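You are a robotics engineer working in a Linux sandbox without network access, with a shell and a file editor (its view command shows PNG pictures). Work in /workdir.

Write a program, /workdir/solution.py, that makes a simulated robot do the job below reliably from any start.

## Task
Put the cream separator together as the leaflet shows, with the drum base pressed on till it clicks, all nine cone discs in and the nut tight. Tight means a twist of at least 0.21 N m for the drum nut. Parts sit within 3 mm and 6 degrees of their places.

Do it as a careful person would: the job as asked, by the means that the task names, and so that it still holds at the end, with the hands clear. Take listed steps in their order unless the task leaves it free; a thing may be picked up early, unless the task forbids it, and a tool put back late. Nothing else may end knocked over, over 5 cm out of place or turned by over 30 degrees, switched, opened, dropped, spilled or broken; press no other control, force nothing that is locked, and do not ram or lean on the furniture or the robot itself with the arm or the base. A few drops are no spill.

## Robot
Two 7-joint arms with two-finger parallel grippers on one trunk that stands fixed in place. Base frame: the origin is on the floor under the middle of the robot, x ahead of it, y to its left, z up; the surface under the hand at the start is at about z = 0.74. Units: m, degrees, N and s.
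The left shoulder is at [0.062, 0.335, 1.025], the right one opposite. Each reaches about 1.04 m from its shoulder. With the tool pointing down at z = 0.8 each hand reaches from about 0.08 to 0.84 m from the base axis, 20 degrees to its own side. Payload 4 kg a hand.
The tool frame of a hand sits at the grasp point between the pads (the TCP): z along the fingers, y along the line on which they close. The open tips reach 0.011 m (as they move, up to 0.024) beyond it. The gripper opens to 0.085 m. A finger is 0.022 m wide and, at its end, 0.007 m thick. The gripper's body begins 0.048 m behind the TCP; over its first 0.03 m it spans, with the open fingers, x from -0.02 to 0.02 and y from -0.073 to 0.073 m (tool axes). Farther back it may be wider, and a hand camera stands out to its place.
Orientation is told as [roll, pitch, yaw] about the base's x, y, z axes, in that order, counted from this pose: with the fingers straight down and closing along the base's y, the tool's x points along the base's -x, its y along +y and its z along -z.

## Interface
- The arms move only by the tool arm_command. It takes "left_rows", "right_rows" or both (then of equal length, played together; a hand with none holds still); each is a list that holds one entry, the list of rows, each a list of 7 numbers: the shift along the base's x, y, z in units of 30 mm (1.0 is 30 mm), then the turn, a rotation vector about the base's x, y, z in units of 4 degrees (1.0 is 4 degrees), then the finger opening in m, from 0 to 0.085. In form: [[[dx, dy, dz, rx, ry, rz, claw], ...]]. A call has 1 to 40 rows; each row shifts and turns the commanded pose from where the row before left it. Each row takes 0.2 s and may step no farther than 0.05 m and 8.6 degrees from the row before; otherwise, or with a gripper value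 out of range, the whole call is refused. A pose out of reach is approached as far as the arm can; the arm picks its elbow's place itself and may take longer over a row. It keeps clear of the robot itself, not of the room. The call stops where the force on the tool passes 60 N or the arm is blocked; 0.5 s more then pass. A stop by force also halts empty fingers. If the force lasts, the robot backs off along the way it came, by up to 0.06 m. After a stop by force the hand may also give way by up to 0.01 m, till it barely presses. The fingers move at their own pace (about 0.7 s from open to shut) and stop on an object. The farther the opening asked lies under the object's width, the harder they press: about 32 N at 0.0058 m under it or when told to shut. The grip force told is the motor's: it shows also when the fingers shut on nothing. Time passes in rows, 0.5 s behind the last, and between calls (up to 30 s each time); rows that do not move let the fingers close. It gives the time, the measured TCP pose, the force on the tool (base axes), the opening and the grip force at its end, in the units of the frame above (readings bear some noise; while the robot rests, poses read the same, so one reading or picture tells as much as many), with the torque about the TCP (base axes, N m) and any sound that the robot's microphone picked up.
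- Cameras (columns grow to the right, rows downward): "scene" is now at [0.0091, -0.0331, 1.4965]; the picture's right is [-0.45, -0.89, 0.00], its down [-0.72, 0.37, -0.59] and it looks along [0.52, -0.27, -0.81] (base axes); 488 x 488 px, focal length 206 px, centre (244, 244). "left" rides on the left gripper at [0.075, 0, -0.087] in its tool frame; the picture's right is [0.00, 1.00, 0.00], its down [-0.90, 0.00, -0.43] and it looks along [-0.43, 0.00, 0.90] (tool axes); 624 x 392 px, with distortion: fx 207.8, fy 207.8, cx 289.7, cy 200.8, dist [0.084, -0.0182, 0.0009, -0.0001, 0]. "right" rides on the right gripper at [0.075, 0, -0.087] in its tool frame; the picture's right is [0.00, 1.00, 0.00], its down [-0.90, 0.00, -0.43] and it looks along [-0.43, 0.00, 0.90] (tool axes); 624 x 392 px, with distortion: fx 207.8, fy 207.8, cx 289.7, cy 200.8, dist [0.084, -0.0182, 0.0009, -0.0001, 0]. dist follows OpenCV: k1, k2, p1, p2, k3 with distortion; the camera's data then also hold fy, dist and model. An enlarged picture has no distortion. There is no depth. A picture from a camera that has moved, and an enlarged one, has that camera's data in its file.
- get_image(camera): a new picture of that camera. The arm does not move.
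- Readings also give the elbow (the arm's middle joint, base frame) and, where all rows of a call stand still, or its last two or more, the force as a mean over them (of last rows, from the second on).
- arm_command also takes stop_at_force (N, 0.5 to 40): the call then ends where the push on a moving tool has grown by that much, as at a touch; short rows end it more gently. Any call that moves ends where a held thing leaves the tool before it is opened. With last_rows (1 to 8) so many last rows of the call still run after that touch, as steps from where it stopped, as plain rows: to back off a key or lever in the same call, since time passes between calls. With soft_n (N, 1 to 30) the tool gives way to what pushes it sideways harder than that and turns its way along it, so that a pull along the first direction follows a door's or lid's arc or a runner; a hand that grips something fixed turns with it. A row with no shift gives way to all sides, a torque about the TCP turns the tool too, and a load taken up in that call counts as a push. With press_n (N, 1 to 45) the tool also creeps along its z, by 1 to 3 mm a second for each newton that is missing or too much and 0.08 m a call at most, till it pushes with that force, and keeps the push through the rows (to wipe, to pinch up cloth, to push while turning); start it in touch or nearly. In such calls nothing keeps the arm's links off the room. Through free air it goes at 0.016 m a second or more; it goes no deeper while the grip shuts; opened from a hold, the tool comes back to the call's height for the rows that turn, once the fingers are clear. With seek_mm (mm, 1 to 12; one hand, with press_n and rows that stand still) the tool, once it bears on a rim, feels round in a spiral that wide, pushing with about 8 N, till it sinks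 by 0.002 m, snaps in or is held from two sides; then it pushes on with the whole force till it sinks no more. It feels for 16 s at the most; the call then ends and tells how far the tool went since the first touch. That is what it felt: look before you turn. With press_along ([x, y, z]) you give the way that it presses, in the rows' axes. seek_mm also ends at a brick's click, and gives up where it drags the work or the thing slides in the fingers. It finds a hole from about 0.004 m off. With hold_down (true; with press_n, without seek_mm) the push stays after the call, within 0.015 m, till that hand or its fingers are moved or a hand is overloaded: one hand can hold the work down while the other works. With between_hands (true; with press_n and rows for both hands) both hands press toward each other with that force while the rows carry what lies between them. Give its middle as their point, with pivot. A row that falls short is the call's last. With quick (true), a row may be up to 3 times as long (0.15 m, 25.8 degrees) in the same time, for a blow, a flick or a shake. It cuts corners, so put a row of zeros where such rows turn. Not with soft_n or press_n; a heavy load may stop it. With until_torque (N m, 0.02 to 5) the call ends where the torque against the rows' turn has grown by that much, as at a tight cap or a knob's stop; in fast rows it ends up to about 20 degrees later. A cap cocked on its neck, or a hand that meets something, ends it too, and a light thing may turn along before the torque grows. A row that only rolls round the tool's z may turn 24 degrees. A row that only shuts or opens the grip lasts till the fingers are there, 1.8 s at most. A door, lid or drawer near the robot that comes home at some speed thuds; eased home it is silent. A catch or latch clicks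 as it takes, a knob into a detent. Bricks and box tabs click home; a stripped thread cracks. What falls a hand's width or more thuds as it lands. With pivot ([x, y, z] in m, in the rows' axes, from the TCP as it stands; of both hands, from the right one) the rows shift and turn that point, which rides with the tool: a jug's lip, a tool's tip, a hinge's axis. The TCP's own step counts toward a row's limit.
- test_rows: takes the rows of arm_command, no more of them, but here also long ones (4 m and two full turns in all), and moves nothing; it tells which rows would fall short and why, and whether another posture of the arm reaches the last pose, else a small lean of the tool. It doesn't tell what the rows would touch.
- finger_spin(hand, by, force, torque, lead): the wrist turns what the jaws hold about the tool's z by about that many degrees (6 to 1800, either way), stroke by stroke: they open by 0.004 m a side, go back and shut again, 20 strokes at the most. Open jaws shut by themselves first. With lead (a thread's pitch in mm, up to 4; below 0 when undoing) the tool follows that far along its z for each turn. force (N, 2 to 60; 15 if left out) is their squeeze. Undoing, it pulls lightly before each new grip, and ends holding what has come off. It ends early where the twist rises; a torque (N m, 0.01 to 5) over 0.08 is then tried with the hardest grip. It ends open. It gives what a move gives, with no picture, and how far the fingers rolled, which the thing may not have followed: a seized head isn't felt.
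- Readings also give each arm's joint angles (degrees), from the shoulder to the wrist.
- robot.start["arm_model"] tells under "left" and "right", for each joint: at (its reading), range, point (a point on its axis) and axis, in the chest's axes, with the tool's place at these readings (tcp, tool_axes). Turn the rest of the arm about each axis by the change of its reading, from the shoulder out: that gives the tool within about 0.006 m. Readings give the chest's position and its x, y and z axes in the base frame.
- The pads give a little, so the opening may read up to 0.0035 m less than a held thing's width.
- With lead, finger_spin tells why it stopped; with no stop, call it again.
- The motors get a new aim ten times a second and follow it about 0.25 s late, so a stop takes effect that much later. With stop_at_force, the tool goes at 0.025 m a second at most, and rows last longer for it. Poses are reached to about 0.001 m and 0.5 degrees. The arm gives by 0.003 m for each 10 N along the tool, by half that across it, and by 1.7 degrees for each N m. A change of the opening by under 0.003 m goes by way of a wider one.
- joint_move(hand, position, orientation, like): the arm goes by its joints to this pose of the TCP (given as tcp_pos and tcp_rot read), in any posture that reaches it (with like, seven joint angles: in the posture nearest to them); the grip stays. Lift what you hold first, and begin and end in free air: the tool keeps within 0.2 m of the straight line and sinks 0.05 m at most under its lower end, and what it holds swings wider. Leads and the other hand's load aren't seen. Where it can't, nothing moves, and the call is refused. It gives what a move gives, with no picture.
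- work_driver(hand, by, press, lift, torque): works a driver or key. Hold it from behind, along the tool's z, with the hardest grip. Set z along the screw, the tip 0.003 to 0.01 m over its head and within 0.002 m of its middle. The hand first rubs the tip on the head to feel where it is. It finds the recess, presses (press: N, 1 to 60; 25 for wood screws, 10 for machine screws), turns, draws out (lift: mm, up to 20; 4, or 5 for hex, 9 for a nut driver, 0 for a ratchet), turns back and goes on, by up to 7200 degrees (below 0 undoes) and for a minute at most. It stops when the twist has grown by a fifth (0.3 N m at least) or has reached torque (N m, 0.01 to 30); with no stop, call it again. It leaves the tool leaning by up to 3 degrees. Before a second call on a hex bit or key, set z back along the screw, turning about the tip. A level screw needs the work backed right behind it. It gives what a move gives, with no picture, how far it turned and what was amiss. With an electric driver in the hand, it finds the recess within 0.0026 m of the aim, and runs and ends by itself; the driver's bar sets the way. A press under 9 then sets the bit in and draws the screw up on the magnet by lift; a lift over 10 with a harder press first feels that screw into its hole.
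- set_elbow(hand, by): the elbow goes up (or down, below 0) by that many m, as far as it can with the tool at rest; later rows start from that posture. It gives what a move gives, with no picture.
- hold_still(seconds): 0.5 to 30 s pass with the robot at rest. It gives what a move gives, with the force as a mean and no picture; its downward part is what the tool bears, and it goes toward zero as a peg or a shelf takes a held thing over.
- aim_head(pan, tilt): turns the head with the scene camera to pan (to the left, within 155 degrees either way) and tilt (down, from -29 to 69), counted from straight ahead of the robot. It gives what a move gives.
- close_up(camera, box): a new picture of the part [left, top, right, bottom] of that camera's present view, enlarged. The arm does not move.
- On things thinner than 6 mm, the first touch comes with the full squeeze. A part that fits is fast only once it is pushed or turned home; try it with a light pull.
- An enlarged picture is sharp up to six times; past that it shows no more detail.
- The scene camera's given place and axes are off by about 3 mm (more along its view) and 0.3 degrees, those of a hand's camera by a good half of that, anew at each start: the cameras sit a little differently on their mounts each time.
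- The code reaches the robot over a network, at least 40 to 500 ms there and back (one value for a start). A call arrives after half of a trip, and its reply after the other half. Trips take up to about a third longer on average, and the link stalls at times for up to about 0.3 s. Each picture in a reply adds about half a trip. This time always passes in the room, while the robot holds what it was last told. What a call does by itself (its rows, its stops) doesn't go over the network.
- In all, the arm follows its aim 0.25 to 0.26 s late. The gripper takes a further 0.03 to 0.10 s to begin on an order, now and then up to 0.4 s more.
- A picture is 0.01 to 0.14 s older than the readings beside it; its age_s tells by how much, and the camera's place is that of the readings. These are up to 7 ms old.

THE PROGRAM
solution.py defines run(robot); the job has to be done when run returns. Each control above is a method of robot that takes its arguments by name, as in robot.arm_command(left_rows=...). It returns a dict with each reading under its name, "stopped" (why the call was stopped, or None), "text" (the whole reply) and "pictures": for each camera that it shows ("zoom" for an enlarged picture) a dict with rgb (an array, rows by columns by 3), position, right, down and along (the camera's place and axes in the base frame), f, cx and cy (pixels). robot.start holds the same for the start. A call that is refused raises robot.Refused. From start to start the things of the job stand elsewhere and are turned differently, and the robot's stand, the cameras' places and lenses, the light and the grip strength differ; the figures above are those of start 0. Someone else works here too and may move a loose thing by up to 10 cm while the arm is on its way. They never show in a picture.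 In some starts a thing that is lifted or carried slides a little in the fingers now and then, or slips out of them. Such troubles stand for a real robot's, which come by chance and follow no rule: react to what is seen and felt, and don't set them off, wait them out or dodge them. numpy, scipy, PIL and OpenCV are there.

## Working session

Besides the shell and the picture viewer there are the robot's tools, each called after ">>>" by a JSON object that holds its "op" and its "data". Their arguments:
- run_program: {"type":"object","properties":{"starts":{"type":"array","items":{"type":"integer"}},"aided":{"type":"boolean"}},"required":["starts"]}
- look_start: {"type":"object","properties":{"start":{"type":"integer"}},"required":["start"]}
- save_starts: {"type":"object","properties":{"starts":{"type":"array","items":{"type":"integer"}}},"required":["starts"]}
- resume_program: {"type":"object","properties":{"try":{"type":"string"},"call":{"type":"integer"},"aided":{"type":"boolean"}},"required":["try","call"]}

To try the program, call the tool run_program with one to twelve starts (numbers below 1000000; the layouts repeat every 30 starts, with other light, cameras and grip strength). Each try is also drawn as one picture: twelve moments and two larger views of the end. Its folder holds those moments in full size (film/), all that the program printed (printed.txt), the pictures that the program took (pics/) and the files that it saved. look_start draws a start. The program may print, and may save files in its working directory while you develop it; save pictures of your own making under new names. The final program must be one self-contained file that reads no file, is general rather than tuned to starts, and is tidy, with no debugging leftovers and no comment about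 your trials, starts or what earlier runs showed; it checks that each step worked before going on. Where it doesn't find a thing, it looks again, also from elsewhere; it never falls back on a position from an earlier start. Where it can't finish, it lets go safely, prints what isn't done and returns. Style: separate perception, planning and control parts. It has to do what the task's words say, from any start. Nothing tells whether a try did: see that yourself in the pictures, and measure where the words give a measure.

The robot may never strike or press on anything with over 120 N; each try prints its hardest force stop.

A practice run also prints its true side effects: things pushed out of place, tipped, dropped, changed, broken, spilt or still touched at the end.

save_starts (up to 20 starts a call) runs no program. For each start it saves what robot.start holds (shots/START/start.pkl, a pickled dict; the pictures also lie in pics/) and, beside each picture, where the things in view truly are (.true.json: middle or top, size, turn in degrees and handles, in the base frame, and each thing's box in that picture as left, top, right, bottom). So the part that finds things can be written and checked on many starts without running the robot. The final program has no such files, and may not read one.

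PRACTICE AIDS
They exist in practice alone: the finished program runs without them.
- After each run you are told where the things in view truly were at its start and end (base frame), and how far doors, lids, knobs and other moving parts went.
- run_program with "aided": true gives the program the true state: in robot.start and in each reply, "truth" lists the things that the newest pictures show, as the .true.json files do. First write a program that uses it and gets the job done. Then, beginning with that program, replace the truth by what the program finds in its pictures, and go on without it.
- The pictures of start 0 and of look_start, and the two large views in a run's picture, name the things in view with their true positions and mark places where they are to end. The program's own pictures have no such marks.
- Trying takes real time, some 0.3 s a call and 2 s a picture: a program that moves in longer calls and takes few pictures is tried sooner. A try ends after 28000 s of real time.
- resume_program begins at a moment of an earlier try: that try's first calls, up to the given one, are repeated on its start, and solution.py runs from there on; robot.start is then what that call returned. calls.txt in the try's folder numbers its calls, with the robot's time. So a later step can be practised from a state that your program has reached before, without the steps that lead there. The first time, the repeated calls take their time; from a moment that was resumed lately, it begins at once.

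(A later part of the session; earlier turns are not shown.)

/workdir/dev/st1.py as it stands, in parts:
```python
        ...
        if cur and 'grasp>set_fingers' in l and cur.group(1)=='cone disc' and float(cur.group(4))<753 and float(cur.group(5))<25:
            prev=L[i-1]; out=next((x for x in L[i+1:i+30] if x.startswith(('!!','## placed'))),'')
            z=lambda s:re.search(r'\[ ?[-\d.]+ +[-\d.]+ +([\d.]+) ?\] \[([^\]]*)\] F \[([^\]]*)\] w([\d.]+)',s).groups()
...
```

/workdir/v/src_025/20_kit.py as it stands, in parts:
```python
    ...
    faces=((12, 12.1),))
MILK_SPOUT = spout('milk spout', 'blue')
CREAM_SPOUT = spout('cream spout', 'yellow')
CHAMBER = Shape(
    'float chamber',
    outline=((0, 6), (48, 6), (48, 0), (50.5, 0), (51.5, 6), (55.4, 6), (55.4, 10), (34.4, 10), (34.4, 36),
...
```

```bash
cat /workdir/v/kin1.txt; cd /workdir/runs; for d in 027_*; do echo $d $(grep '^## placed \(drum nut\|milk float\|bowl\|plug\)' $d/log.txt | sed 's/## placed //' | tr '\n' ' '); done; ls 027_start131 | grep -v '^view\|^state'; ls 027_start131/film
```

```text
024_start18 0 47s least 12  lay drum nut True right [488. -81. 748.] | lay plug True right [ 503. -720.  758.] | ins r lean 75 w34 rel 0.0 | ins r lean 0 w10 rel 0.0
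024_start18 1 68s least 13  lay drum nut True right [488. -81. 748.] | ins r lean 60 w34 rel 0.0
024_start19 0 38s least 12  ins r lean 0 w10 rel 0.0
024_start19 1 41s least 9  ins r lean 0 w10 rel 0.0
024_start31 0 55s least 13  ins r lean 75 w34 rel 0.0 | ins r lean 0 w10 rel 0.0
024_start31 1 66s least 13  lay plug True right [ 381. -528.  757.] | ins r lean 60 w34 rel 0.0 | ins r lean 0 w10 rel 0.0
024_start33 0 252s least 9  lay drum nut True right [591.  85. 748.] | ins r lean 75 w34 rel 0.0 | ins r lean 0 w10 rel 0.0
024_start33 1 111s least 12  lay drum nut True right [591.  85. 748.] | ins r lean 75 w34 rel 0.0
024_start35 0 66s least 12  ins r lean 0 w10 rel 0.0
024_start35 1 66s least 12  ins r lean 0 w10 rel 0.0
024_start42 0 77s least 14  ins r lean 60 w34 rel 0.0
024_start42 1 63s least 14  ins r lean 75 w34 rel 0.0 | ins r lean 0 w10 rel 0.0
024_start43 0 69s least 12  ins r lean 45 w34 rel 0.0
024_start43 1 67s least 12  ins r lean 60 w34 rel 0.0
027_start120 drum nut (0.3,-0.2,142.4 t0.0 h0.0) right bowl (-3.1,-1.0,182.0 t0.0 h0.0) right plug (-2.7,-0.6,191.3 t0.0 h-0.0) right
027_start123 drum nut (-0.4,-0.3,142.3 t0.0 h0.0) right bowl (-1.3,0.1,181.7 t0.0 h0.0) right plug (-0.8,0.1,191.1 t0.0 h-0.7) right
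027_start128 drum nut (0.5,-0.1,142.4 t0.0 h-0.0) right bowl (0.0,-2.2,182.0 t0.0 h-0.0) right plug (-0.2,-2.1,191.2 t0.0 h-0.8) right
027_start129 drum nut (-0.0,-0.7,142.6 t0.0 h-0.0) left bowl (-1.1,-0.6,182.0 t0.0 h0.0) right plug (-2.2,-0.6,191.2 t0.0 h-0.1) right
027_start130 drum nut (-0.0,-0.2,142.2 t0.0 h-0.0) right bowl (-0.2,-3.0,181.8 t0.0 h0.0) right plug (1.1,-3.6,191.1 t0.0 h0.0) right
027_start131 drum nut (0.2,-0.1,142.5 t0.0 h-0.0) right bowl (-0.8,-2.7,181.6 t0.0 h0.0) right plug (0.3,-2.7,191.2 t0.0 h-0.1) right
027_start132 drum nut (-0.1,0.1,142.4 t0.0 h0.0) right bowl (-1.6,1.8,181.9 t0.0 h0.0) right plug (-2.2,2.1,191.1 t0.0 h-0.4) right
027_start134 drum nut (0.1,0.1,142.3 t0.0 h0.0) right bowl (-3.1,0.3,181.8 t0.0 h-0.0) right plug (-3.5,0.4,191.1 t0.0 h0.0) right
027_start135 drum nut (-0.3,-0.1,142.6 t0.0 h0.0) right bowl (-0.8,-1.3,181.9 t0.0 h-0.0) right plug (-0.4,-1.5,191.5 t0.0 h-0.0) right
027_start136 drum nut (0.3,0.2,142.9 t0.0 h0.0) right bowl (-2.0,-0.1,182.1 t0.0 h0.0) right plug (-2.4,0.2,191.3 t0.0 h0.1) left
027_start137 drum nut (0.1,-0.3,142.2 t0.0 h0.0) left bowl (-1.1,1.2,181.7 t0.0 h-0.0) right plug (-0.8,1.7,190.6 t0.0 h0.3) right
027_start138 drum nut (-0.0,-0.3,142.5 t0.0 h0.0) right bowl (-0.0,0.7,181.7 t0.0 h-0.0) right plug (-0.7,0.8,191.0 t0.0 h-0.1) right
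calls.txt
film
film.png
fits.pkl
log.txt
pics
printed.txt
solution.py
00_0s.png
01_89s.png
02_177s.png
03_319s.png
04_494s.png
05_840s.png
06_1246s.png
07_1605s.png
08_2013s.png
09_2629s.png
10_3251s.png
11_3883s.png
```

View /workdir/runs/027_start131/film.png

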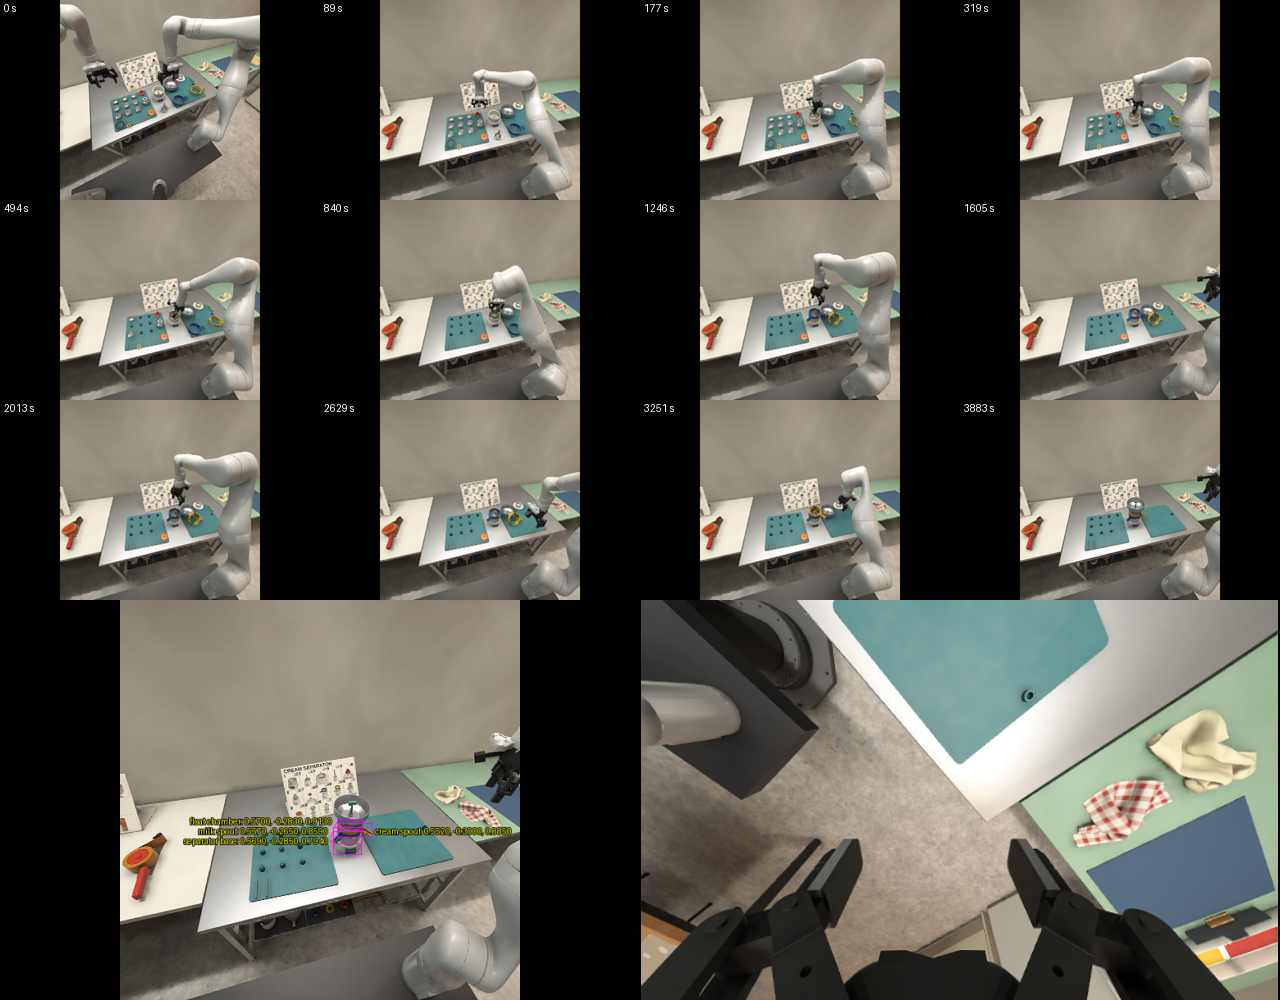

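```bash
cd /workdir/runs; for d in 027_* 024_*; do echo $d $(grep '^## placed \(milk spout\|cream spout\|float chamber\|float\|bowl\|plug\)' $d/log.txt | sed 's/## placed //; s/ t0.0//; s/milk spout/M/; s/cream spout/C/; s/float chamber/Ch/; s/ right/r/; s/ left/l/; s/,[0-9]*\.[0-9] h/ h/; s/ h-\?0.0)/)/' | tr '\n' ' '); done; cat /workdir/dev/src/20_kit.py
```

```text
027_start120 M (-0.8,-0.1 h-50.0)r C (-1.6,-0.1 h49.5)r Ch (-1.6,-0.8)r float (-1.5,-0.9)r bowl (-3.1,-1.0)r plug (-2.7,-0.6)r
027_start123 M (-0.8,-0.4 h-49.9)r C (-1.0,-0.7 h50.0)r Ch (-1.4,0.4)r float (-1.3,0.5)r bowl (-1.3,0.1)r plug (-0.8,0.1 h-0.7)r
027_start128 M (0.3,-0.8 h-51.4)r C (0.5,-1.4 h49.1)r Ch (0.4,-1.6)r float (0.1,-1.8)r bowl (0.0,-2.2)r plug (-0.2,-2.1 h-0.8)r
027_start129 M (0.4,0.2 h-50.0)r C (-0.6,0.4 h49.8)r Ch (-0.6,0.0)r float (-0.6,0.2)r bowl (-1.1,-0.6)r plug (-2.2,-0.6 h-0.1)r
027_start130 M (0.2,-0.5 h-50.1)r C (0.7,-0.8 h50.1)r Ch (0.0,-2.2)r float (-0.8,-2.6)r bowl (-0.2,-3.0)r plug (1.1,-3.6)r
027_start131 M (-0.3,-0.6 h-50.1)r C (-0.5,-1.3 h47.9)r Ch (-0.4,-1.9)r float (-1.1,-0.4)r bowl (-0.8,-2.7)r plug (0.3,-2.7 h-0.1)r
027_start132 M (-0.6,0.8 h-48.7)r C (-0.8,1.0 h50.0)r Ch (-1.4,0.9)r float (-1.6,0.9)l bowl (-1.6,1.8)r plug (-2.2,2.1 h-0.4)r
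027_start134 M (0.1,-0.3 h-50.3)r C (-0.7,-0.5 h48.9)r Ch (-1.8,0.7)r float (-0.7,1.2)r bowl (-3.1,0.3)r plug (-3.5,0.4)r
027_start135 M (-0.5,-0.6 h-51.3)r C (-0.8,-1.4 h50.0)r Ch (-0.7,-1.4)r float (-1.1,-1.6)r bowl (-0.8,-1.3)r plug (-0.4,-1.5)r
027_start136 M (-0.6,-0.6 h-50.2)r C (-1.5,0.4 h50.7)r Ch (-2.3,0.5)r float (-2.9,0.0)r bowl (-2.0,-0.1)r plug (-2.4,0.2 h0.1)l
027_start137 M (-0.5,0.0 h-50.3)l C (-0.6,-0.1 h49.8)r Ch (-0.7,0.3)r float (-1.0,0.2)r bowl (-1.1,1.2)r plug (-0.8,1.7 h0.3)r
027_start138 M (0.1,-0.0 h-50.2)r C (-0.3,-0.3 h48.9)r Ch (-0.2,0.1)r float (-0.8,-0.2)r bowl (-0.0,0.7)r plug (-0.7,0.8 h-0.1)r
024_start18 M (0.6,0.5 h-50.2)r C (0.7,0.4 h49.1)r Ch (1.2,0.4)r float (1.2,0.3)r bowl (0.3,-0.0)r
024_start19 M (0.4,-0.7 h-49.2)r C (0.1,-1.0 h50.1)r Ch (0.2,-1.3)r float (0.3,-2.0)r bowl (-0.3,-0.7)r plug (0.1,-0.3 h-0.2)r
024_start30
024_start31 M (-0.6,0.7 h-50.2)r C (-0.5,0.8 h49.8)r Ch (-1.1,2.1)r float (-2.2,2.2)r bowl (-1.3,1.7)r plug (-1.0,1.8)r
024_start32 M (-0.1,-0.4 h-50.3)r C (0.2,-0.5 h49.2)r Ch (0.8,-0.4)r float (0.7,-0.3)r bowl (0.1,-0.5)r plug (0.2,-1.3 h-1.1)r
024_start33 M (0.0,0.1 h-50.1)r C (-1.6,-0.3 h50.3)r Ch (-1.8,0.1)r float (-2.1,-0.7)r bowl (-1.5,0.1)r
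024_start34 M (-0.3,0.1 h-50.1)r C (-0.6,0.1 h50.0)r Ch (-0.7,-0.4)r float (-0.8,-0.4)r bowl (-0.1,-0.9)r plug (1.1,-0.9 h0.3)r
024_start35 M (0.5,-0.2 h-49.4)r C (1.3,0.2 h50.9)r Ch (2.6,-0.1)r float (3.1,0.9)r bowl (3.2,0.7)r plug (4.8,-0.5 h0.4)r
024_start36 M (-0.2,-0.4 h-49.9)r C (-0.2,-0.4 h49.6)r Ch (-0.0,-1.0)r float (-0.1,-2.1)r bowl (-1.2,-0.6)r plug (-1.3,-1.3 h0.1)r
024_start37 M (0.1,-1.0 h-49.9)r C (-0.8,-1.1 h50.7)r Ch (-0.4,-0.4)r float (-1.9,-1.0)r bowl (-0.8,-1.5)r plug (-0.6,-1.7)r
024_start42 M (-0.3,0.7 h-49.4)r C (0.3,1.4 h50.0)r Ch (0.5,1.9)r
024_start43 M (-0.0,-0.3 h-50.1)l C (-0.5,-0.7 h49.7)r Ch (-1.1,-0.6)r float (-1.3,-1.3)r bowl (-1.1,-1.2)r plug (-0.6,-1.3 h-0.1)r
# ======================================================================================================
# The kit. A part's frame has its origin in the middle of its underside and x toward its label or snout.
# ======================================================================================================

TABLE_HEIGHT = 740.0
MAT_THICKNESS = 8.0


def block_edges(low, high, inset=0.0):
    corners = sorted(set(product(*zip(np.add(low, inset), np.subtract(high, inset)))))
    return tuple((a, b) for a, b in product(corners, corners) if a < b and np.count_nonzero(np.subtract(a, b)) == 1)


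def spout(name, colour):
    return Shape(
        name, colour,
        outline=((41.4, 0), (50.3, 0), (51.3, 5.6), (55.45, 5.6), (55.45, 32), (51.9, 31), (51.9, 9), (44.5, 9),
                 (44.5, 18), (41.4, 18)),
        blocks=(((54, -9, 6), (79, 9, 16.5)), ((79, -9, 3), (103.5, 9, 13.5))),
        circles=((55.45, 31.95), (51.9, 30.9), (44.5, 18), (41.35, 18)),
        below=((55.45, 5.6), (50.3, 0), (41.4, 0)),
        edges=(((59, -8.1, 20.3), (102.6, -8.1, 13.3)), ((59, 8.1, 20.3), (102.6, 8.1, 13.3))),
        faces=((53.7, 31.5), (48.2, 20), (42.9, 18)))


PLATE = ((59, -23.1, 12.2), (68.6, 23.1, 42))
LABEL = Shape('label', blocks=(PLATE,), edges=block_edges(*PLATE))
HOUSING = Shape(
    'separator base',
    outline=((0, 0), (67.75, 0), (67.75, 8.4), (62.4, 45.5), (55.4, 56), (55.4, 109), (51.9, 108), (51.9, 56),
             (10.6, 56), (10.6, 61), (5.3, 61), (5.3, 70), (2.45, 77.5), (0, 77.5)),
    blocks=(PLATE,),
    circles=((55.4, 109), (51.9, 107.9), (10.6, 60.7), (51.9, 56), (55.35, 56), (67.75, 8.4), (2.45, 77.5)),
    faces=((53.6, 108.5), (25, 56)))
DRUM = Shape(
    'drum base',
    outline=((5.6, 0), (38.8, 0), (38.8, 12.9), (36.4, 12.9), (36.4, 4.9), (29.1, 4.9), (14.7, 18), (13.75, 21.6),
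             (8, 21.6), (8, 92.3), (6, 95.9), (3.9, 95.9), (3.9, 19), (5.6, 17)),
    circles=((38.8, 12.9), (36.4, 12.9), (29.1, 4.9), (13.75, 21.6), (6, 95.9), (3.9, 95.9)),
    below=((38.8, 0), (5.6, 0), (38.8, 12.9)),
    walls=(((8, 25), (8, 80)),),
    faces=((20, 13), (32, 9)))
RING = Shape(
    'sealing ring', 'dark',
    outline=((29.85, 0), (34.9, 0), (34.9, 3.5), (29.85, 3.5)),
    circles=((34.9, 3.5), (29.85, 3.5), (29.85, 0.1), (34.9, 0.1)),
    faces=((32.4, 3.5),))
DISC = Shape(
    'cone disc',
    outline=((27.5, 0), (28.95, 0), (28.95, 1.9), (14, 13), (8.4, 13), (9.6, 9.2), (14, 9.2), (14, 11)),
    circles=((28.95, 1.85), (14, 12.9), (8.4, 12.95)), below=((28.95, 0), (14, 9.2), (9.6, 9.2), (8.4, 12.95)),
    faces=((11.2, 13), (21, 7.8)))
TOP_DISC = Shape(
    'top disc', 'red',
    outline=((27.5, 0), (28.95, 0), (28.95, 1.8), (14, 13), (14, 27.5), (8.4, 27.5), (8.4, 9.2), (14, 9.2), (14, 11)),
    circles=((28.95, 1.75), (14, 27.45), (8.4, 27.45)), below=((28.95, 0), (14, 9.2), (9.6, 9.2)),
    walls=(((14, 14), (14, 27)),),
    faces=((11.2, 27.5), (21, 7.8)))
HOOD = Shape(
    'drum hood',
    outline=((32, 0), (34.45, 0), (34.45, 46), (19, 61.2), (19, 73.1), (8.6, 73.1), (8.6, 69), (16.3, 69),
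             (16.3, 60), (32, 44.5)),
    circles=((34.45, 46), (19, 73.1), (8.6, 73.1), (19, 61.2), (34.45, 0)),
    below=((34.45, 0), (32, 0), (34.45, 46)), walls=(((34.45, 2), (34.45, 45)),),
    faces=((13.8, 73.1), (25.5, 55)))
NUT = Shape(
    'drum nut', 'brass',
    outline=((8.5, 0), (16, 0), (16, 12.1), (8.5, 12.1)),
    circles=((15, 12.1), (8.5, 12.1)), below=((15, 0), (8.5, 0)),
    faces=((12, 12.1),))
MILK_SPOUT = spout('milk spout', 'blue')
CREAM_SPOUT = spout('cream spout', 'yellow')
CHAMBER = Shape(
    'float chamber',
    outline=((0, 6), (48, 6), (48, 0), (50.5, 0), (51.5, 6), (55.4, 6), (55.4, 10), (34.4, 10), (34.4, 36),
             (31, 35), (31, 10), (0, 10)),
    circles=((55.4, 9.9), (34.4, 35.95), (30.95, 34.85), (55.4, 6), (34.4, 10), (31.1, 9.8), (3.85, 10)),
    below=((55.4, 6), (50.5, 0), (48, 0)),
    faces=((45, 10), (18, 10)))
FLOAT = Shape(
    'float', 'orange',
    outline=((0, 0), (28.9, 0), (28.9, 10), (7, 12.3), (7, 22), (5.5, 23.7), (0, 23.7)),
    circles=((28.9, 10), (7, 12.3), (28.85, 2.9), (5.5, 23.7)), below=((28.9, 0), (28.9, 10)),
    faces=((18, 11), (3, 23.7)))
BOWL = Shape(
    'bowl',
    outline=((5.1, 10), (35.2, 10), (35.2, 0), (39.3, 0), (39.3, 10), (66.4, 25.5), (75, 44), (75, 71), (72.85, 71),
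             (72.85, 44), (64.65, 26.9), (40, 13), (10.4, 13), (10.4, 22.5), (7.3, 25), (5.1, 22.5)),
    circles=((75, 71.05), (72.85, 71.05), (40, 12.9), (64.65, 26.9), (7.2, 25.1)),
    below=((75, 71.05), (39.3, 0), (35.2, 0), (66.4, 25.5), (5.1, 10)),
    faces=((25, 13), (51, 20)))
HANDLE = ((-5, -17, 65), (5, 17, 83))
PLUG = Shape(
    'plug', 'green',
    outline=((0, 0), (3.4, 0), (5, 3.5), (5, 15), (8, 15), (8, 19), (5, 22), (5, 66), (0, 66)),
    blocks=(HANDLE,), circles=((3.4, 0), (8, 15), (8, 19)),
    walls=(((3.4, 0), (5, 3.5)), ((5, 3.5), (5, 14.3)), ((8, 15), (8, 19)), ((5, 22), (5, 65))),
    edges=block_edges(*HANDLE, 3), rounding=3.0,
    faces=((1, 8), (1, 30), (1, 50), (3, 73)))
SOCKET = Shape(
    'socket', 'teal',
    outline=((5.5, 0), (10.5, 0), (10.5, 16), (5.5, 16)), circles=((10.5, 16), (5.5, 16)),
    faces=((8, 16),))
LEAFLET = Shape('leaflet', blocks=(((0, -215, 0), (10, 215, 305)),), edges=block_edges((0, -210, 0), (0, 210, 300)))
LEAFLET_LEAN = 30.0
TABLE = Shape('table', blocks=(((100, -1200, -30), (1300, 800, 0)),))
PEG = Shape('peg', outline=((0, -18), (13, -18), (13, 11), (7, 11), (7, 18), (0, 18)))
RAILS = Shape('rails', blocks=(((-38, 17, -10), (38, 23, 0)), ((-38, -23, -10), (38, -17, 0)),
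                               ((17, -38, -10), (23, 38, 0)), ((-23, -38, -10), (-17, 38, 0))))

# The parts in the leaflet's order.
ORDER = (DRUM, RING, *[DISC] * 9, TOP_DISC, HOOD, NUT, MILK_SPOUT, CREAM_SPOUT, CHAMBER, FLOAT, BOWL, PLUG)
REVERSIBLE = {RING: 3.5, NUT: 12.1}  # parts that are the same either way up, and their heights
SPOUTS = (MILK_SPOUT, CREAM_SPOUT)
SNOUT = tuple(product((70, 80, 90, 98), (-6, 0, 6), (13,)))  # points that show by their colour which way a spout faces
RAISED = {DISC: 25.1, TOP_DISC: 25.1, RING: 17.0}  # parts that wait on pegs or rails, so high over the table


def tip_reach(opening):
    """How far the finger tips stand beyond the TCP."""
    return np.sqrt(57.3 ** 2 - (opening / 2 - 5.5) ** 2) - 32.7


@lru_cache(maxsize=None)
def fingers(opening):
    half, tip = opening / 2, -tip_reach(opening)
    blocks = []
    for wide, thick, low, high in ((11, 7, 0, 42), (7.5, 12.5, 6, 42), (14, 32, 42, 60)):
        blocks.append(((-wide, half, tip + low), (wide, half + thick, tip + high)))
        blocks.append(((-wide, -half - thick, tip + low), (wide, -half, tip + high)))
    return Shape('fingers', blocks=tuple(blocks))


PALM = Shape(
    'palm', outline=((0, 90), (39, 90), (39, 140), (47, 140), (47, 340), (0, 340)),
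    blocks=(((-20, -73, 48), (20, 73, 98)), ((-100, -25, 81), (-66, 25, 125)), ((-75, -45, 120), (-40, 45, 160)),
            ((30, -15, 80), (55, 15, 130))))
```

```bash
cd /workdir/runs/027_start131; grep -n '^## placed\|^!!' log.txt | tail -28; n=$(grep -n '^## placed bowl' log.txt | cut -d: -f1); tail -n +$n log.txt | cut -c1-230 | head -90
```

```text
310:## placed cone disc (0.5,-0.4,105.8 t0.0 h-0.0) right
331:## placed top disc (-0.1,0.7,109.6 t0.0 h0.0) right
351:## placed drum hood (-0.5,-0.2,69.6 t0.0 h-0.0) right
359:!! Setback: the drum nut left the fingers.
425:## placed drum nut (0.2,-0.1,142.5 t0.0 h-0.0) right
469:## placed milk spout (-0.3,-0.6,102.8 t0.0 h-50.1) right
502:!! Setback: the cream spout left the fingers.
657:!! Setback: the cream spout is not to be seen.
838:!! Setback: the cream spout is not to be seen.
1017:!! Setback: the cream spout is not to be seen.
1197:!! Setback: the cream spout is not to be seen.
1379:!! Setback: the cream spout is not to be seen.
1559:!! Setback: the fingers did not feel the cream spout.
1723:!! Setback: the cream spout is not to be seen.
1908:!! Setback: the cream spout is not to be seen.
2102:## placed cream spout (-0.5,-1.3,128.8 t0.0 h47.9) right
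2111:!! Setback: the float chamber left the fingers.
2169:## placed float chamber (-0.4,-1.9,155.0 t0.0 h-0.0) right
2189:## placed float (-1.1,-0.4,165.0 t0.0 h-0.0) right
2210:## placed bowl (-0.8,-2.7,181.6 t0.0 h0.0) right
2223:!! Setback: the plug cannot be brought there.
2226:!! Setback: the plug cannot be brought there.
2272:!! Setback: the plug cannot be brought there.
2275:!! Setback: the plug cannot be brought there.
2318:!! Setback: the plug cannot be brought there.
2321:!! Setback: the plug cannot be brought there.
2378:## placed plug (0.3,-2.7,191.2 t0.0 h-0.1) right
2380:!! The separator is put together.
## placed bowl (-0.8,-2.7,181.6 t0.0 h0.0) right
== checkpoint 789 plug
790 3373s avel>travel>go_round>command  r [ 600.  -745.8  874.1] [  7 -42 -10] F [0.  0.4 0.3] w70.4 q [ 26  88 -82  50 -79]  
791 3375s avel>travel>go_round>command  r [ 602.9 -745.9  839.9] [  6 -42 -10] F [ 0.7 -0.4  0.4] w70.4 q [ 26  89 -87  49 -73]  
   fit measure [792] plug (684.2,-749.1,746.5 t86.7 h112.3) step [ 0.8  3.  -2.6  1.8  0.4  0.9] m0.69 s0.75
793 3380s tch>take>grasp>glide>command  r [ 602.4 -744.3  825.8] [  8 -41 -11] F [ 0.3  0.  -0.9] w46.0 q [ 25  88 -86  50 -74]  
794 3383s etch>take>grasp>feel>command  r [ 604.9 -743.7  770.7] [  8 -42 -11] F [-0.2  0.2 -0.2] w46.0 q [ 22  87 -92  48 -67] {'stop_at_force': 5.0} 
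795 3385s ke>grasp>set_fingers>command  r [ 604.9 -743.7  771.1] [  8 -42 -11] F [-0.8 -0.2  0.9] w35.2 q [ 22  87 -92  48 -67]  
796 3398s avel>travel>go_round>command  r [ 596.3 -651.4 1095.7] [  6 -24  27] F [-0.2  0.6 -0.1] w35.2 q [  32   40  -47  100 -104]  
797 3406s avel>travel>go_round>command  r [ 548.9 -282.6 1093.5] [  0  45 174] F [-0.2 -0.2  0.4] w35.2 q [ 23 116  35  27 -47]  
   fit measure_load [798] plug (567.4,-284.3,1011.8 t0.6 h-8.3) step [ 0.5 -0.4 -0.9  0.7 -0.4 -2.1] m0.54 s0.61
   fit measure_load [798] plug (567.2,-284.3,1009.7 t1.1 h-22.7) step [  0.3  -0.5  -3.    0.3   0.7 -16.4] m0.79 s0.62
   fit follow_stack [798] bowl (569.8,-282.8,921.8 t0.0 h173.9) step [-0.2 -0.4  0.1 -0.   0.   0. ] m0.97 s0.65
!! Setback: the plug cannot be brought there.
799 3408s get_clear>rise>glide>command  r [ 550.  -281.8 1096.5] [  0  45 174] F [ 1.2  0.  -0.9] w35.2 q [ 23 115  34  27 -46]  
== checkpoint 799 plug
!! Setback: the plug cannot be brought there.
== checkpoint 799 plug
800 3417s avel>travel>go_round>command  r [ 597.4 -696.9 1097.9] [-11 -32  19] F [-0.6  0.5 -0.4] w35.2 q [ 44  70 -53  70 -96]  
801 3424s avel>travel>go_round>command  r [ 602.  -738.8  817.7] [-14 -40   5] F [-0.3 -0.3  0.8] w35.2 q [  27   98 -103   37  -49]  
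   fit measure_load [802] plug (681.9,-750.1,793.2 t86.6 h114.3) step [-1.6 -0.8 -0.1 -0.1  0.1 -0.2] m0.88 s0.61
803 3426s _back>put_down>glide>command  r [ 603.6 -738.7  818.3] [-14 -40   5] F [-0.5 -0.1 -0.4] w35.2 q [  28   98 -103   38  -49]  
804 3427s >put_down>lower>feel>command  r [ 604.9 -738.9  795.8] [-13 -40   5] F [ 0.7 -0.1 -0.6] w35.2 q [  27   97 -106   39  -46] {'stop_at_force': 4.0} 
805 3428s ut_down>lower>settle>command  r [ 603.9 -738.7  796.7] [-13 -40   5] F [-0.3  0.1 -0.2] w35.2 q [  28   98 -106   39  -46]  
806 3431s >put_down>lower>feel>command  r [ 604.8 -739.8  777.4] [-13 -40   5] F [-0.9 -0.6 -0.7] w35.2 q [  27   97 -109   39  -43] {'stop_at_force': 4.0} 
807 3432s e>let_go>set_fingers>command  r [ 604.9 -739.8  777.9] [-13 -40   5] F [-0.2 -0.6  0.1] w43.1 q [  27   97 -109   39  -43]  
808 3434s n>release>rise>glide>command  r [ 604.4 -740.4  834.1] [-13 -40   5] F [-0.7  0.3  0.6] w43.1 q [ 28  97 -99  38 -53]  
809 3436s on_stack>set_fingers>command  r [ 604.4 -740.3  833.8] [-13 -40   5] F [ 1.   0.1 -0.5] w85.3 q [ 28  97 -99  38 -53]  
810 3437s ee>travel>travel>raise_elbow set_elbow r [ 604.6 -740.3  833.8] [-13 -40   5] F [ 0.7 -0.4  0.4] w85.3 q [ 14  96 -95  29 -51] {'by': 0.016833047296684982} 
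811 3447s avel>travel>go_round>command  r [ 592.5 -492.5 1030.5] [  0   0 170] F [ 0.3 -0.6 -0.6] w85.3 q [ 9 60 -5 85 10]  
812 3454s avel>travel>go_round>command  r [ 582.1 -304.7 1110. ] [  0   0 -60] F [ 0.   0.1 -0.3] w85.3 q [-21  54  11  96 110]  
   fit locate_on_stack [813] plug (566.9,-282.8,930.9 t2.1 h171.3) step [-2.9  0.  -0.8 -0.8  2.  -2.6] m0.30 s0.56
814 3462s avel>travel>go_round>command  r [ 593.5 -155.8 1071.5] [  0   0 150] F [ 0.1  0.  -0.3] w85.3 q [ 10  52  -6  93 -44]  
   fit locate_on_stack [813, 815] plug (568.9,-280.6,930.0 t0.9 h172.7) step [-0.9  2.1 -1.7  0.9  0.3 -1.2] m0.21 s0.68
816 3468s avel>travel>go_round>command  r [ 474.3 -208.2 1083.6] [  0 -15  60] F [-1.1 -0.2  0. ] w85.3 q [  25   92  -17   72 -120]  
   fit locate_on_stack [813, 815, 817] plug (567.1,-283.3,931.7 t2.8 h175.6) step [-2.8 -0.5  0.1 -0.2  2.8  1.7] m0.19 s0.74
   fit locate_on_stack [813, 815, 817] plug (572.9,-285.0,926.6 t4.9 h-175.3) step [ 3.1 -2.3 -5.  -3.  -3.9 10.7] m0.17 s0.66
   fit locate_on_stack [813, 815, 817] plug (570.2,-282.9,935.2 t3.7 h-179.8) step [ 0.4 -0.1 -6.4 -3.6  1.   6.3] m0.15 s0.76
   fit locate_on_stack [813, 815, 817] plug (569.1,-287.9,955.3 t9.5 h173.4) step [-0.7 -5.1 -1.4 -7.4  6.  -0.1] m0.13 s0.84
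   fit locate_on_stack [813, 815, 817] plug (564.9,-279.2,956.4 t10.2 h177.4) step [-5.   3.6  8.8  2.1 10.   3.4] m0.12 s0.86
   fit locate_on_stack [813, 815, 817] plug (567.0,-283.2,931.3 t3.2 h176.9) step [-0.1  0.  -0.5  0.3  0.5  1.3] m0.18 s0.74
818 3479s avel>travel>go_round>command  r [ 447.5 -334.6 1148.8] [   0   -2 -104] F [ 0.1  0.3 -0.4] w85.3 q [-1 76  2 94 75]  
819 3482s avel>travel>go_round>command  r [ 443.  -353.9 1149.2] [  0   0 -75] F [-0.2 -0.6  0.2] w85.3 q [ -3  77   0  93 108]  
821 3490s avel>travel>go_round>command  r [ 521.1 -253.7 1180.1] [  0  15 150] F [0.4 0.3 0.3] w85.3 q [ 10  69   8  88 -43]  
823 3495s avel>travel>go_round>command  r [ 432.4 -315.6 1153.5] [  0 -15 105] F [ 0.9 -0.5  0.9] w85.3 q [ 20  76 -17 100 -63]  
   fit make_out [813, 815, 817, 820, 822, 824] plug (569.3,-283.5,931.6 t5.7 h179.8) step [ 2.3 -0.3  0.3 -2.4  1.9  3.1] m0.15 s0.74
825 3518s avel>travel>go_round>command  r [ 601.7 -747.2  939.1] [ 11 -51 -13] F [-0.6  0.4  0.4] w70.4 q [ 33  91 -92  60 -73]  
826 3521s avel>travel>go_round>command  r [ 602.7 -744.2  845.5] [ 11 -51 -13] F [-0.6  0.4 -0.6] w70.4 q [  30   94 -102   59  -60]  
827 3522s up>travel>travel>raise_elbow set_elbow r [ 602.5 -744.2  845.6] [ 11 -51 -13] F [-0.9  0.6  0.8] w70.4 q [ 19  94 -98  52 -58] {'by': 0.01615389008288662} 
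   fit measure [828] plug (681.7,-752.1,747.4 t87.6 h110.1) step [-3.1 -1.9 -5.6 -1.6 -0.8 -0.6] m0.71 s0.74
829 3528s tch>take>grasp>glide>command  r [ 599.9 -745.4  825.4] [  7 -42 -10] F [ 0.4 -0.3 -0.5] w42.9 q [ 23  90 -88  48 -70]  
830 3531s etch>take>grasp>feel>command  r [ 599.6 -747.4  775.6] [  7 -42 -10] F [-0.2  0.4  0.2] w42.9 q [ 21  89 -93  46 -63] {'stop_at_force': 5.0} 
831 3532s ch>take>grasp>settle>command  r [ 599.6 -747.3  776.1] [  7 -42 -10] F [-0.2  0.9 -1.2] w42.9 q [ 21  89 -93  46 -63]  
832 3533s ch>take>grasp>settle>command  r [ 599.7 -746.1  775.6] [  7 -42 -10] F [ 0.2 -0.7 -0.4] w42.9 q [ 21  90 -94  46 -63]  
833 3534s ch>take>grasp>settle>command  r [ 599.8 -746.1  774.5] [  7 -42 -10] F [-0.6 -0.7 -0.2] w42.9 q [ 21  90 -94  46 -63]  
834 3537s etch>take>grasp>feel>command  r [ 599.8 -745.6  769.4] [  7 -42 -10] F [0.4 0.3 0.5] w42.9 q [ 20  90 -94  46 -62] {'stop_at_force': 2.5} stopped in row 6 (right hand): TOUCH; 
835 3538s ke>grasp>set_fingers>command  r [ 600.  -745.1  770.7] [  7 -43 -10] F [0.  2.4 2.4] w35.6 q [ 20  90 -94  46 -62]  
836 3551s avel>travel>go_round>command  r [ 591.1 -655.  1098.3] [  4 -25  28] F [ 0.  -0.3  0.9] w35.6 q [  31   43  -46   98 -102]  
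837 3559s avel>travel>go_round>command  r [ 551.4 -282.3 1097.8] [  0  45 174] F [ 0.2 -0.1  0.8] w35.3 q [ 19 115  34  27 -46]  
   fit measure_load [838] plug (572.7,-283.7,1012.6 t2.5 h-14.8) step [ 3.1 -0.5 -2.4  0.8 -2.1 -8.8] m0.69 s0.56
   fit measure_load [838] plug (572.9,-283.5,1009.9 t2.4 h-15.0) step [ 3.2 -0.3 -5.2  1.3 -1.8 -8.9] m0.68 s0.57
   fit follow_stack [838] bowl (570.0,-282.6,921.7 t0.0 h173.9) step [ 0.2  0.2  0.  -0.  -0.   0. ] m0.98 s0.65
!! Setback: the plug cannot be brought there.
839 3560s get_clear>rise>glide>command  r [ 551.5 -282.3 1097.7] [  0  45 174] F [-0.6  0.   0.7] w35.3 q [ 19 115  34  27 -46]  
== checkpoint 839 plug
!! Setback: the plug cannot be brought there.
840 3562s get_clear>rise>glide>command  r [ 551.5 -282.3 1097.7] [  0  45 174] F [0. 0. 0.] w35.3 q [ 19 115  34  27 -46]  
== checkpoint 840 plug
841 3571s avel>travel>go_round>command  r [ 591.1 -695.  1097. ] [ -4 -36  17] F [-0.6  1.5  0.6] w35.3 q [ 38  67 -55  76 -96]  
842 3578s avel>travel>go_round>command  r [ 597.9 -744.3  815.3] [ -5 -45   0] F [ 0.1 -0.5 -1.1] w35.3 q [  24   96 -102   45  -51]  
   fit measure_load [843] plug (682.4,-753.0,794.1 t87.9 h106.5) step [-0.4 -0.2 -0.1  0.4 -0.2  0.2] m0.91 s0.55
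844 3579s _back>put_down>glide>command  r [ 598.4 -743.3  816.7] [ -5 -45   0] F [ 0.5 -0.1  0.2] w35.3 q [  24   96 -102   44  -51]  
845 3581s >put_down>lower>feel>command  r [ 597.5 -742.4  794.5] [ -6 -45   0] F [-0.9 -0.3  0. ] w35.3 q [  24   97 -106   44  -46] {'stop_at_force': 4.0} 
846 3584s >put_down>lower>feel>command  r [ 596.  -741.9  774.9] [ -6 -45   0] F [-1.   0.3  0.2] w35.3 q [  24   97 -109   44  -43] {'stop_at_force': 4.0} 
847 3585s e>let_go>set_fingers>command  r [ 596.4 -741.   774.4] [ -6 -44   0] F [ 0.4  0.  -0.1] w43.0 q [  24   97 -108   44  -44]  
848 3587s n>release>rise>glide>command  r [ 597.9 -742.7  832.1] [ -6 -44   0] F [-0.1  0.  -0.4] w43.0 q [  26   97 -100   44  -54]  
849 3588s on_stack>set_fingers>command  r [ 597.7 -742.7  831.7] [ -6 -44   0] F [ 0.2 -0.9 -0.7] w85.3 q [  26   97 -100   44  -54]  
850 3598s avel>travel>go_round>command  r [ 590.3 -504.8 1039.5] [  0   0 161] F [0.3 0.8 0.6] w85.3 q [ 23  58 -13  88   8]  
851 3605s avel>travel>go_round>command  r [ 582.6 -305.2 1110.1] [  0   0 -60] F [-0.3  0.  -0.7] w85.3 q [-10  54   5  96 114]  
   fit locate_on_stack [852] plug (571.0,-282.7,929.6 t2.3 h175.4) step [ 1.1 -0.1 -2.   0.3 -2.3  1.5] m0.21 s0.52
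853 3613s avel>travel>go_round>command  r [ 595.6 -156.1 1075.5] [  0   0 150] F [ 0.2  0.5 -0.8] w85.3 q [ 19  50 -11  94 -41]  
   fit locate_on_stack [852, 854] plug (570.8,-283.0,928.4 t1.6 h177.7) step [ 0.8 -0.4 -3.2  0.4 -1.5  3.8] m0.15 s0.63
855 3619s avel>travel>go_round>command  r [ 473.3 -207.7 1081.8] [  0 -15  60] F [-0.7 -0.4 -0.8] w85.3 q [  37   92  -20   72 -117]  
   fit locate_on_stack [852, 854, 856] plug (570.6,-282.5,931.6 t2.4 h177.2) step [ 0.6  0.  -0.   2.3 -0.3  3.3] m0.16 s0.73
   fit locate_on_stack [852, 854, 856] plug (570.9,-284.2,930.6 t5.9 h173.7) step [ 0.9 -1.7 -1.  -2.2 -5.5 -0.3] m0.15 s0.70
   fit locate_on_stack [852, 854, 856] plug (571.9,-282.3,932.0 t2.4 h176.1) step [ 1.9  0.3 -9.7 -0.9  2.2  2.3] m0.14 s0.75
   fit locate_on_stack [852, 854, 856] plug (569.3,-282.2,956.9 t3.4 h177.0) step [-0.6  0.4  0.3  1.3  3.1  3.1] m0.12 s0.85
   fit locate_on_stack [852, 854, 856] plug (562.7,-279.2,955.6 t11.4 h173.2) step [-7.3  3.4  7.9  0.2 11.4 -0.6] m0.17 s0.86
   fit locate_on_stack [852, 854, 856] plug (562.5,-279.1,955.6 t11.7 h173.3) step [-0.2  0.  -0.  -0.   0.3  0.1] m0.17 s0.86
857 3630s avel>travel>go_round>command  r [ 447.4 -336.  1147.5] [   0   -2 -104] F [-0.3 -0.5  0.8] w85.3 q [10 76  0 94 77]  
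```

```bash
cd /workdir/dev; cat src/50_control.py
```

```text
# ======================================================================================================
# Control
# ======================================================================================================


class Setback(Exception):
    """A step did not work; it may be tried again. `lost_at` is where the part went missing, if it did."""

    def __init__(self, message, lost_at=None):
        super().__init__(message)
        self.lost_at = lost_at


TROUBLES = (Setback, ValueError, cv2.error)  # a picture or a fit that makes no sense is a setback too


class Link:
    """The robot and its newest readings."""

    def __init__(self, robot):
        self.robot, self.readings = robot, robot.start
        self.sounds = []

    def call(self, control, **arguments):
        try:
            reply = getattr(self.robot, control)(**arguments)
        except self.robot.Refused as refusal:
            raise Setback(f'{control} was refused: {refusal}') from refusal
        if 'left_tcp_pos' in reply:
            self.readings = reply
        self.sounds += [line for line in reply['text'].splitlines() if line.startswith('heard')]
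        return reply

    def wide_picture(self, camera):
        pictures = self.robot.start['pictures']
        return pictures[camera] if camera in pictures else self.call('get_image', camera=camera)['pictures'][camera]

    def close_up(self, camera, box):
        return self.call('close_up', camera=camera, box=[int(edge) for edge in box])['pictures']['zoom']


class Arm:
    """One arm with its gripper and camera. `load` is what it holds, placed in the hand's frame."""

    ROWS_A_CALL = 40
    HIGH_PLACE = (420, 0, 130)  # for the hand, from the shoulder
    HIGH_POSTURE = (15, 0, 69, 0, 96, 0)  # of the joints there, but for the first

    def __init__(self, link, side):
        self.link, self.side = link, side
        self.sign = 1 if side == 'left' else -1
        start = link.robot.start
        shoulder = start['chest position'] + np.array(start['arm_model'][side]['point'][1]) @ start['chest axes']
        self.reach = Reach(1000 * shoulder)
        self.lens = link.wide_picture(side)
        self.camera = Camera(self.lens)
        self.mount = self.pose.inverse @ told_pose(self.lens)
        self.aim = self.pose  # the pose that the hand scatters about
        self.opening = WIDE_OPEN
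        self.load, self.load_width = None, 0.0
        self.swung = False  # whether the hand is turned on its side for a handover

    def reading(self, name):
        return np.array(self.link.readings[f'{self.side}_{name}'], float)

    @property
    def pose(self):
        return Pose(1000 * self.reading('tcp_pos'), turned(*self.reading('tcp_rot')))

    @property
    def width(self):
        return 1000 * float(self.reading('gripper_width'))

    @property
    def load_pose(self):
        return self.pose @ self.load.pose

    @property
    def points(self):
        return hand_points(max(self.width, self.opening), self.load)

    @property
    def body(self):
        return hand_body(self.pose, self.width) + ([Thing(self.load.shape, self.load_pose)] if self.load else [])

    @property
    def direction(self):
        """In which the wrist lies from the shoulder."""
        return bearing(self.reach.joints(self.pose)[1])

    @property
    def wound_up(self):
        """Whether the first joint has turned the wrong way round, so that it is near its stop."""
        return abs(self.reading('joint angles')[0] + self.sign * self.direction) > 90

    def turn_to(self, goal):
        """By how much the hand has to yaw to come to the goal."""
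        return self.reach.winding(goal) - self.reach.winding(self.pose, -self.sign * self.reading('joint angles')[6])

    def command(self, steps, **options):
        rows = [[*map(float, step / (30, 30, 30, 4, 4, 4)), float(self.opening) / 1000] for step in steps]
        reply = self.link.call('arm_command', **{f'{self.side}_rows': [rows]}, **options)
        self.check_load(reply)
        return reply['stopped']

    def play(self, poses, **options):
        """Takes the hand through the poses, one a row. Returns why it stopped early, if it did."""
        for first in range(0, len(poses), self.ROWS_A_CALL):
            way = [self.aim, *poses[first:first + self.ROWS_A_CALL]]
            try:
                stopped = self.command([before.step_to(after) for before, after in zip(way, way[1:])], **options)
            finally:
                miss = way[-1].step_to(self.pose)
                self.aim = way[-1].stepped(0.35 * miss) if np.linalg.norm(miss) < 2.8 else self.pose
            if stopped or np.linalg.norm(miss[:3]) > 12 or np.linalg.norm(miss[3:]) > 4:
                self.aim = self.pose
                return stopped or 'out of reach'
        return None

    def press(self, force, drag=(0, 0, 0)):
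        """Presses straight down with this force, and drags the hand along meanwhile."""
        try:
            self.command([np.r_[drag, 0, 0, 0] / 8] * 8, press_n=force, press_along=[0, 0, -1])
        finally:
            self.aim = self.pose

    def check_load(self, reply):
        if self.load and ('left the tool' in (reply['stopped'] or '') or self.width < self.load_width - 3):
            lost, self.load = Thing(self.load.shape, self.load_pose), None
            raise Setback(f'the {lost.shape.name} left the fingers', lost.middle)

    @staticmethod
    def leg(start, end, turn=0.0, stride=42.0):
        """Row poses for a straight move that starts and ends softly, with a rest behind it."""
        swing = abs(turn) + np.linalg.norm(start.step_to(Pose(R=turned(yaw=-turn) @ end.R))[3:])
        count = int(1.5 * max(np.linalg.norm(end.p - start.p) / stride, swing / 8.2)) + 1
        shares = np.arange(1, count + 1) / count
        return [*sweep(start, end, turn, shares ** 2 * (3 - 2 * shares)), end]

    def go(self, poses):
        """A move through free air."""
        stopped = self.play(poses)
        if stopped:
            self.reach.shunned += poses[-1].spun(ALL_ROUND[::6])
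            raise Setback(f'the {self.side} arm did not get there: {stopped}')

    def glide(self, goal, stride=25.0):
        self.go(self.leg(self.aim, goal, stride=stride))

    def raise_elbow(self):
        """Keeps the elbow high over everything."""
        sag = (self.reach.shoulder + self.reach.joints(self.pose)[0] - 1000 * self.reading('elbow'))[2]
        if sag > 15 and not (self.load or self.wound_up):
            self.link.call('set_elbow', hand=self.side, by=float(sag / 1000))
            self.aim = self.pose

    def unwind(self, obstacles):
        """Turns a wound-up shoulder back, with the hand high over everything."""
        side = self.direction + 20 * self.sign * np.sign(self.reading('joint angles')[0])
        high = yawed(side + 180, self.reach.shoulder + turned(yaw=side) @ self.HIGH_PLACE)
        self.go_round(high, obstacles)
        reply = self.link.call('joint_move', hand=self.side, position=(high.p / 1000).tolist(),
                               orientation=[0.0, 0.0, float(high.heading)],
                               like=[float(-self.sign * side), *self.HIGH_POSTURE])
        self.aim = self.pose
        self.check_load(reply)

    def go_round(self, goal, obstacles):
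        """Goes up, across and down to the goal. Where the arm cannot go on, it comes back across."""
        legs = plan_route(self.reach, self.aim, goal, self.turn_to(goal), self.points, obstacles, bool(self.load))
        if legs is None:
            self.reach.shunned += goal.spun(ALL_ROUND[::6])
            raise Setback(f'the {self.side} arm has no clear way')
        strides = [20.0] + [42.0] * (len(legs) - 2) + [25.0]
        ways = [self.leg(*leg, stride) if leg[2] or np.linalg.norm(leg[0].step_to(leg[1])) > 0.1 else []
                for leg, stride in zip(legs, strides)]
        poses = list(chain(*ways)) or [goal]
        try:
            self.go(poses)
        except Setback as setback:
            reached = np.argmin([np.linalg.norm(self.pose.step_to(pose)) for pose in poses])
            back = poses[len(ways[0]):reached][::-1]
            if back and setback.lost_at is None:
                self.play(self.leg(self.aim, back[0]) + back)
            raise

    def travel(self, goal, obstacles):
        """Goes to the goal, in the posture that the plans count on."""
        self.raise_elbow()
        for _ in range(2):
            if self.wound_up:
                self.unwind(obstacles)
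            self.go_round(goal, obstacles)
            self.raise_elbow()
            if not self.wound_up:
                return

    def swing_to(self, goal, obstacles):
        """Goes to the goal's place upright, and turns on its side there."""
        self.travel(goal.aligned(UP), obstacles)
        self.swung = True
        self.glide(goal)

    def swing_back(self):
        if self.swung:
            if not self.load:
                self.play(self.leg(self.aim, self.aim.raised(WITHDRAWN), stride=15.0))
            self.glide(self.aim.aligned(UP))
            self.swung = False

    def settle(self, goal, within=0.5):
        """Creeps to the goal in short moves, which are the most exact."""
        for _ in range(3):
            miss = self.pose.step_to(goal)
            if np.linalg.norm(miss[:2]) < within and abs(miss[2]) < 1.5 and np.linalg.norm(miss[3:]) < 0.8:
                return
            if self.play(self.leg(self.aim, goal, stride=6.0)):
                return

    def feel(self, goal, force, stride=4.0):
        """Moves straight to the goal, unless the hand meets something. Returns whether it did."""
        step = self.pose.step_to(goal)
        count = int(max(np.linalg.norm(step[:3]) / stride, np.linalg.norm(step[3:]) / 2)) + 1
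        return bool(self.play(sweep(self.aim, goal, 0, np.arange(1, count + 1) / count), stop_at_force=force))

    def set_fingers(self, opening):
        self.opening = float(np.clip(opening, 0, WIDE_OPEN))
        self.command([np.zeros(6)])

    def let_go(self, opening):
        self.load = None
        self.set_fingers(opening)

    def spin(self, angle, torque, pitch):
        """Screws what stands between the fingers. Returns whether the twist rose.

        The fingers end open, unless they hold what has come off.
        """
        self.load = None
        lead = pitch if angle > 0 else -pitch
        reply = self.link.call('finger_spin', hand=self.side, by=angle, torque=torque, lead=lead)
        self.aim, self.opening = self.pose, self.width
        return 'rose to the torque' in (reply['stopped'] or '')

    def view(self, box):
        view = View(self.link.close_up(self.side, box), self.camera)
        view.hiders = [Thing(fingers(round(self.width)), self.pose)]
        return view

    def look(self, points):
        """An enlarged picture that holds these points."""
        local = (self.pose @ self.mount).inverse @ points
        lens = self.lens
        matrix = np.array([[lens['f'], 0, lens['cx']], [0, lens['fy'], lens['cy']], [0, 0, 1]])
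        local[:, 2] = np.maximum(local[:, 2], 0.5 * np.linalg.norm(local[:, :2], axis=1))
        pixels = cv2.projectPoints(local, np.zeros(3), np.zeros(3), matrix, np.array(lens['dist'], float))[0][:, 0]
        size = np.array(lens['rgb'].shape[1::-1])
        middle, half = (pixels.min(0) + pixels.max(0)) / 2, np.ptp(pixels, axis=0) / 2 + 3
        half = size * np.clip((half / size).max(), 1 / 12, 0.45)
        middle = np.clip(middle, half, size - half)
        return self.view([*(middle - half), *(middle + half)])
```

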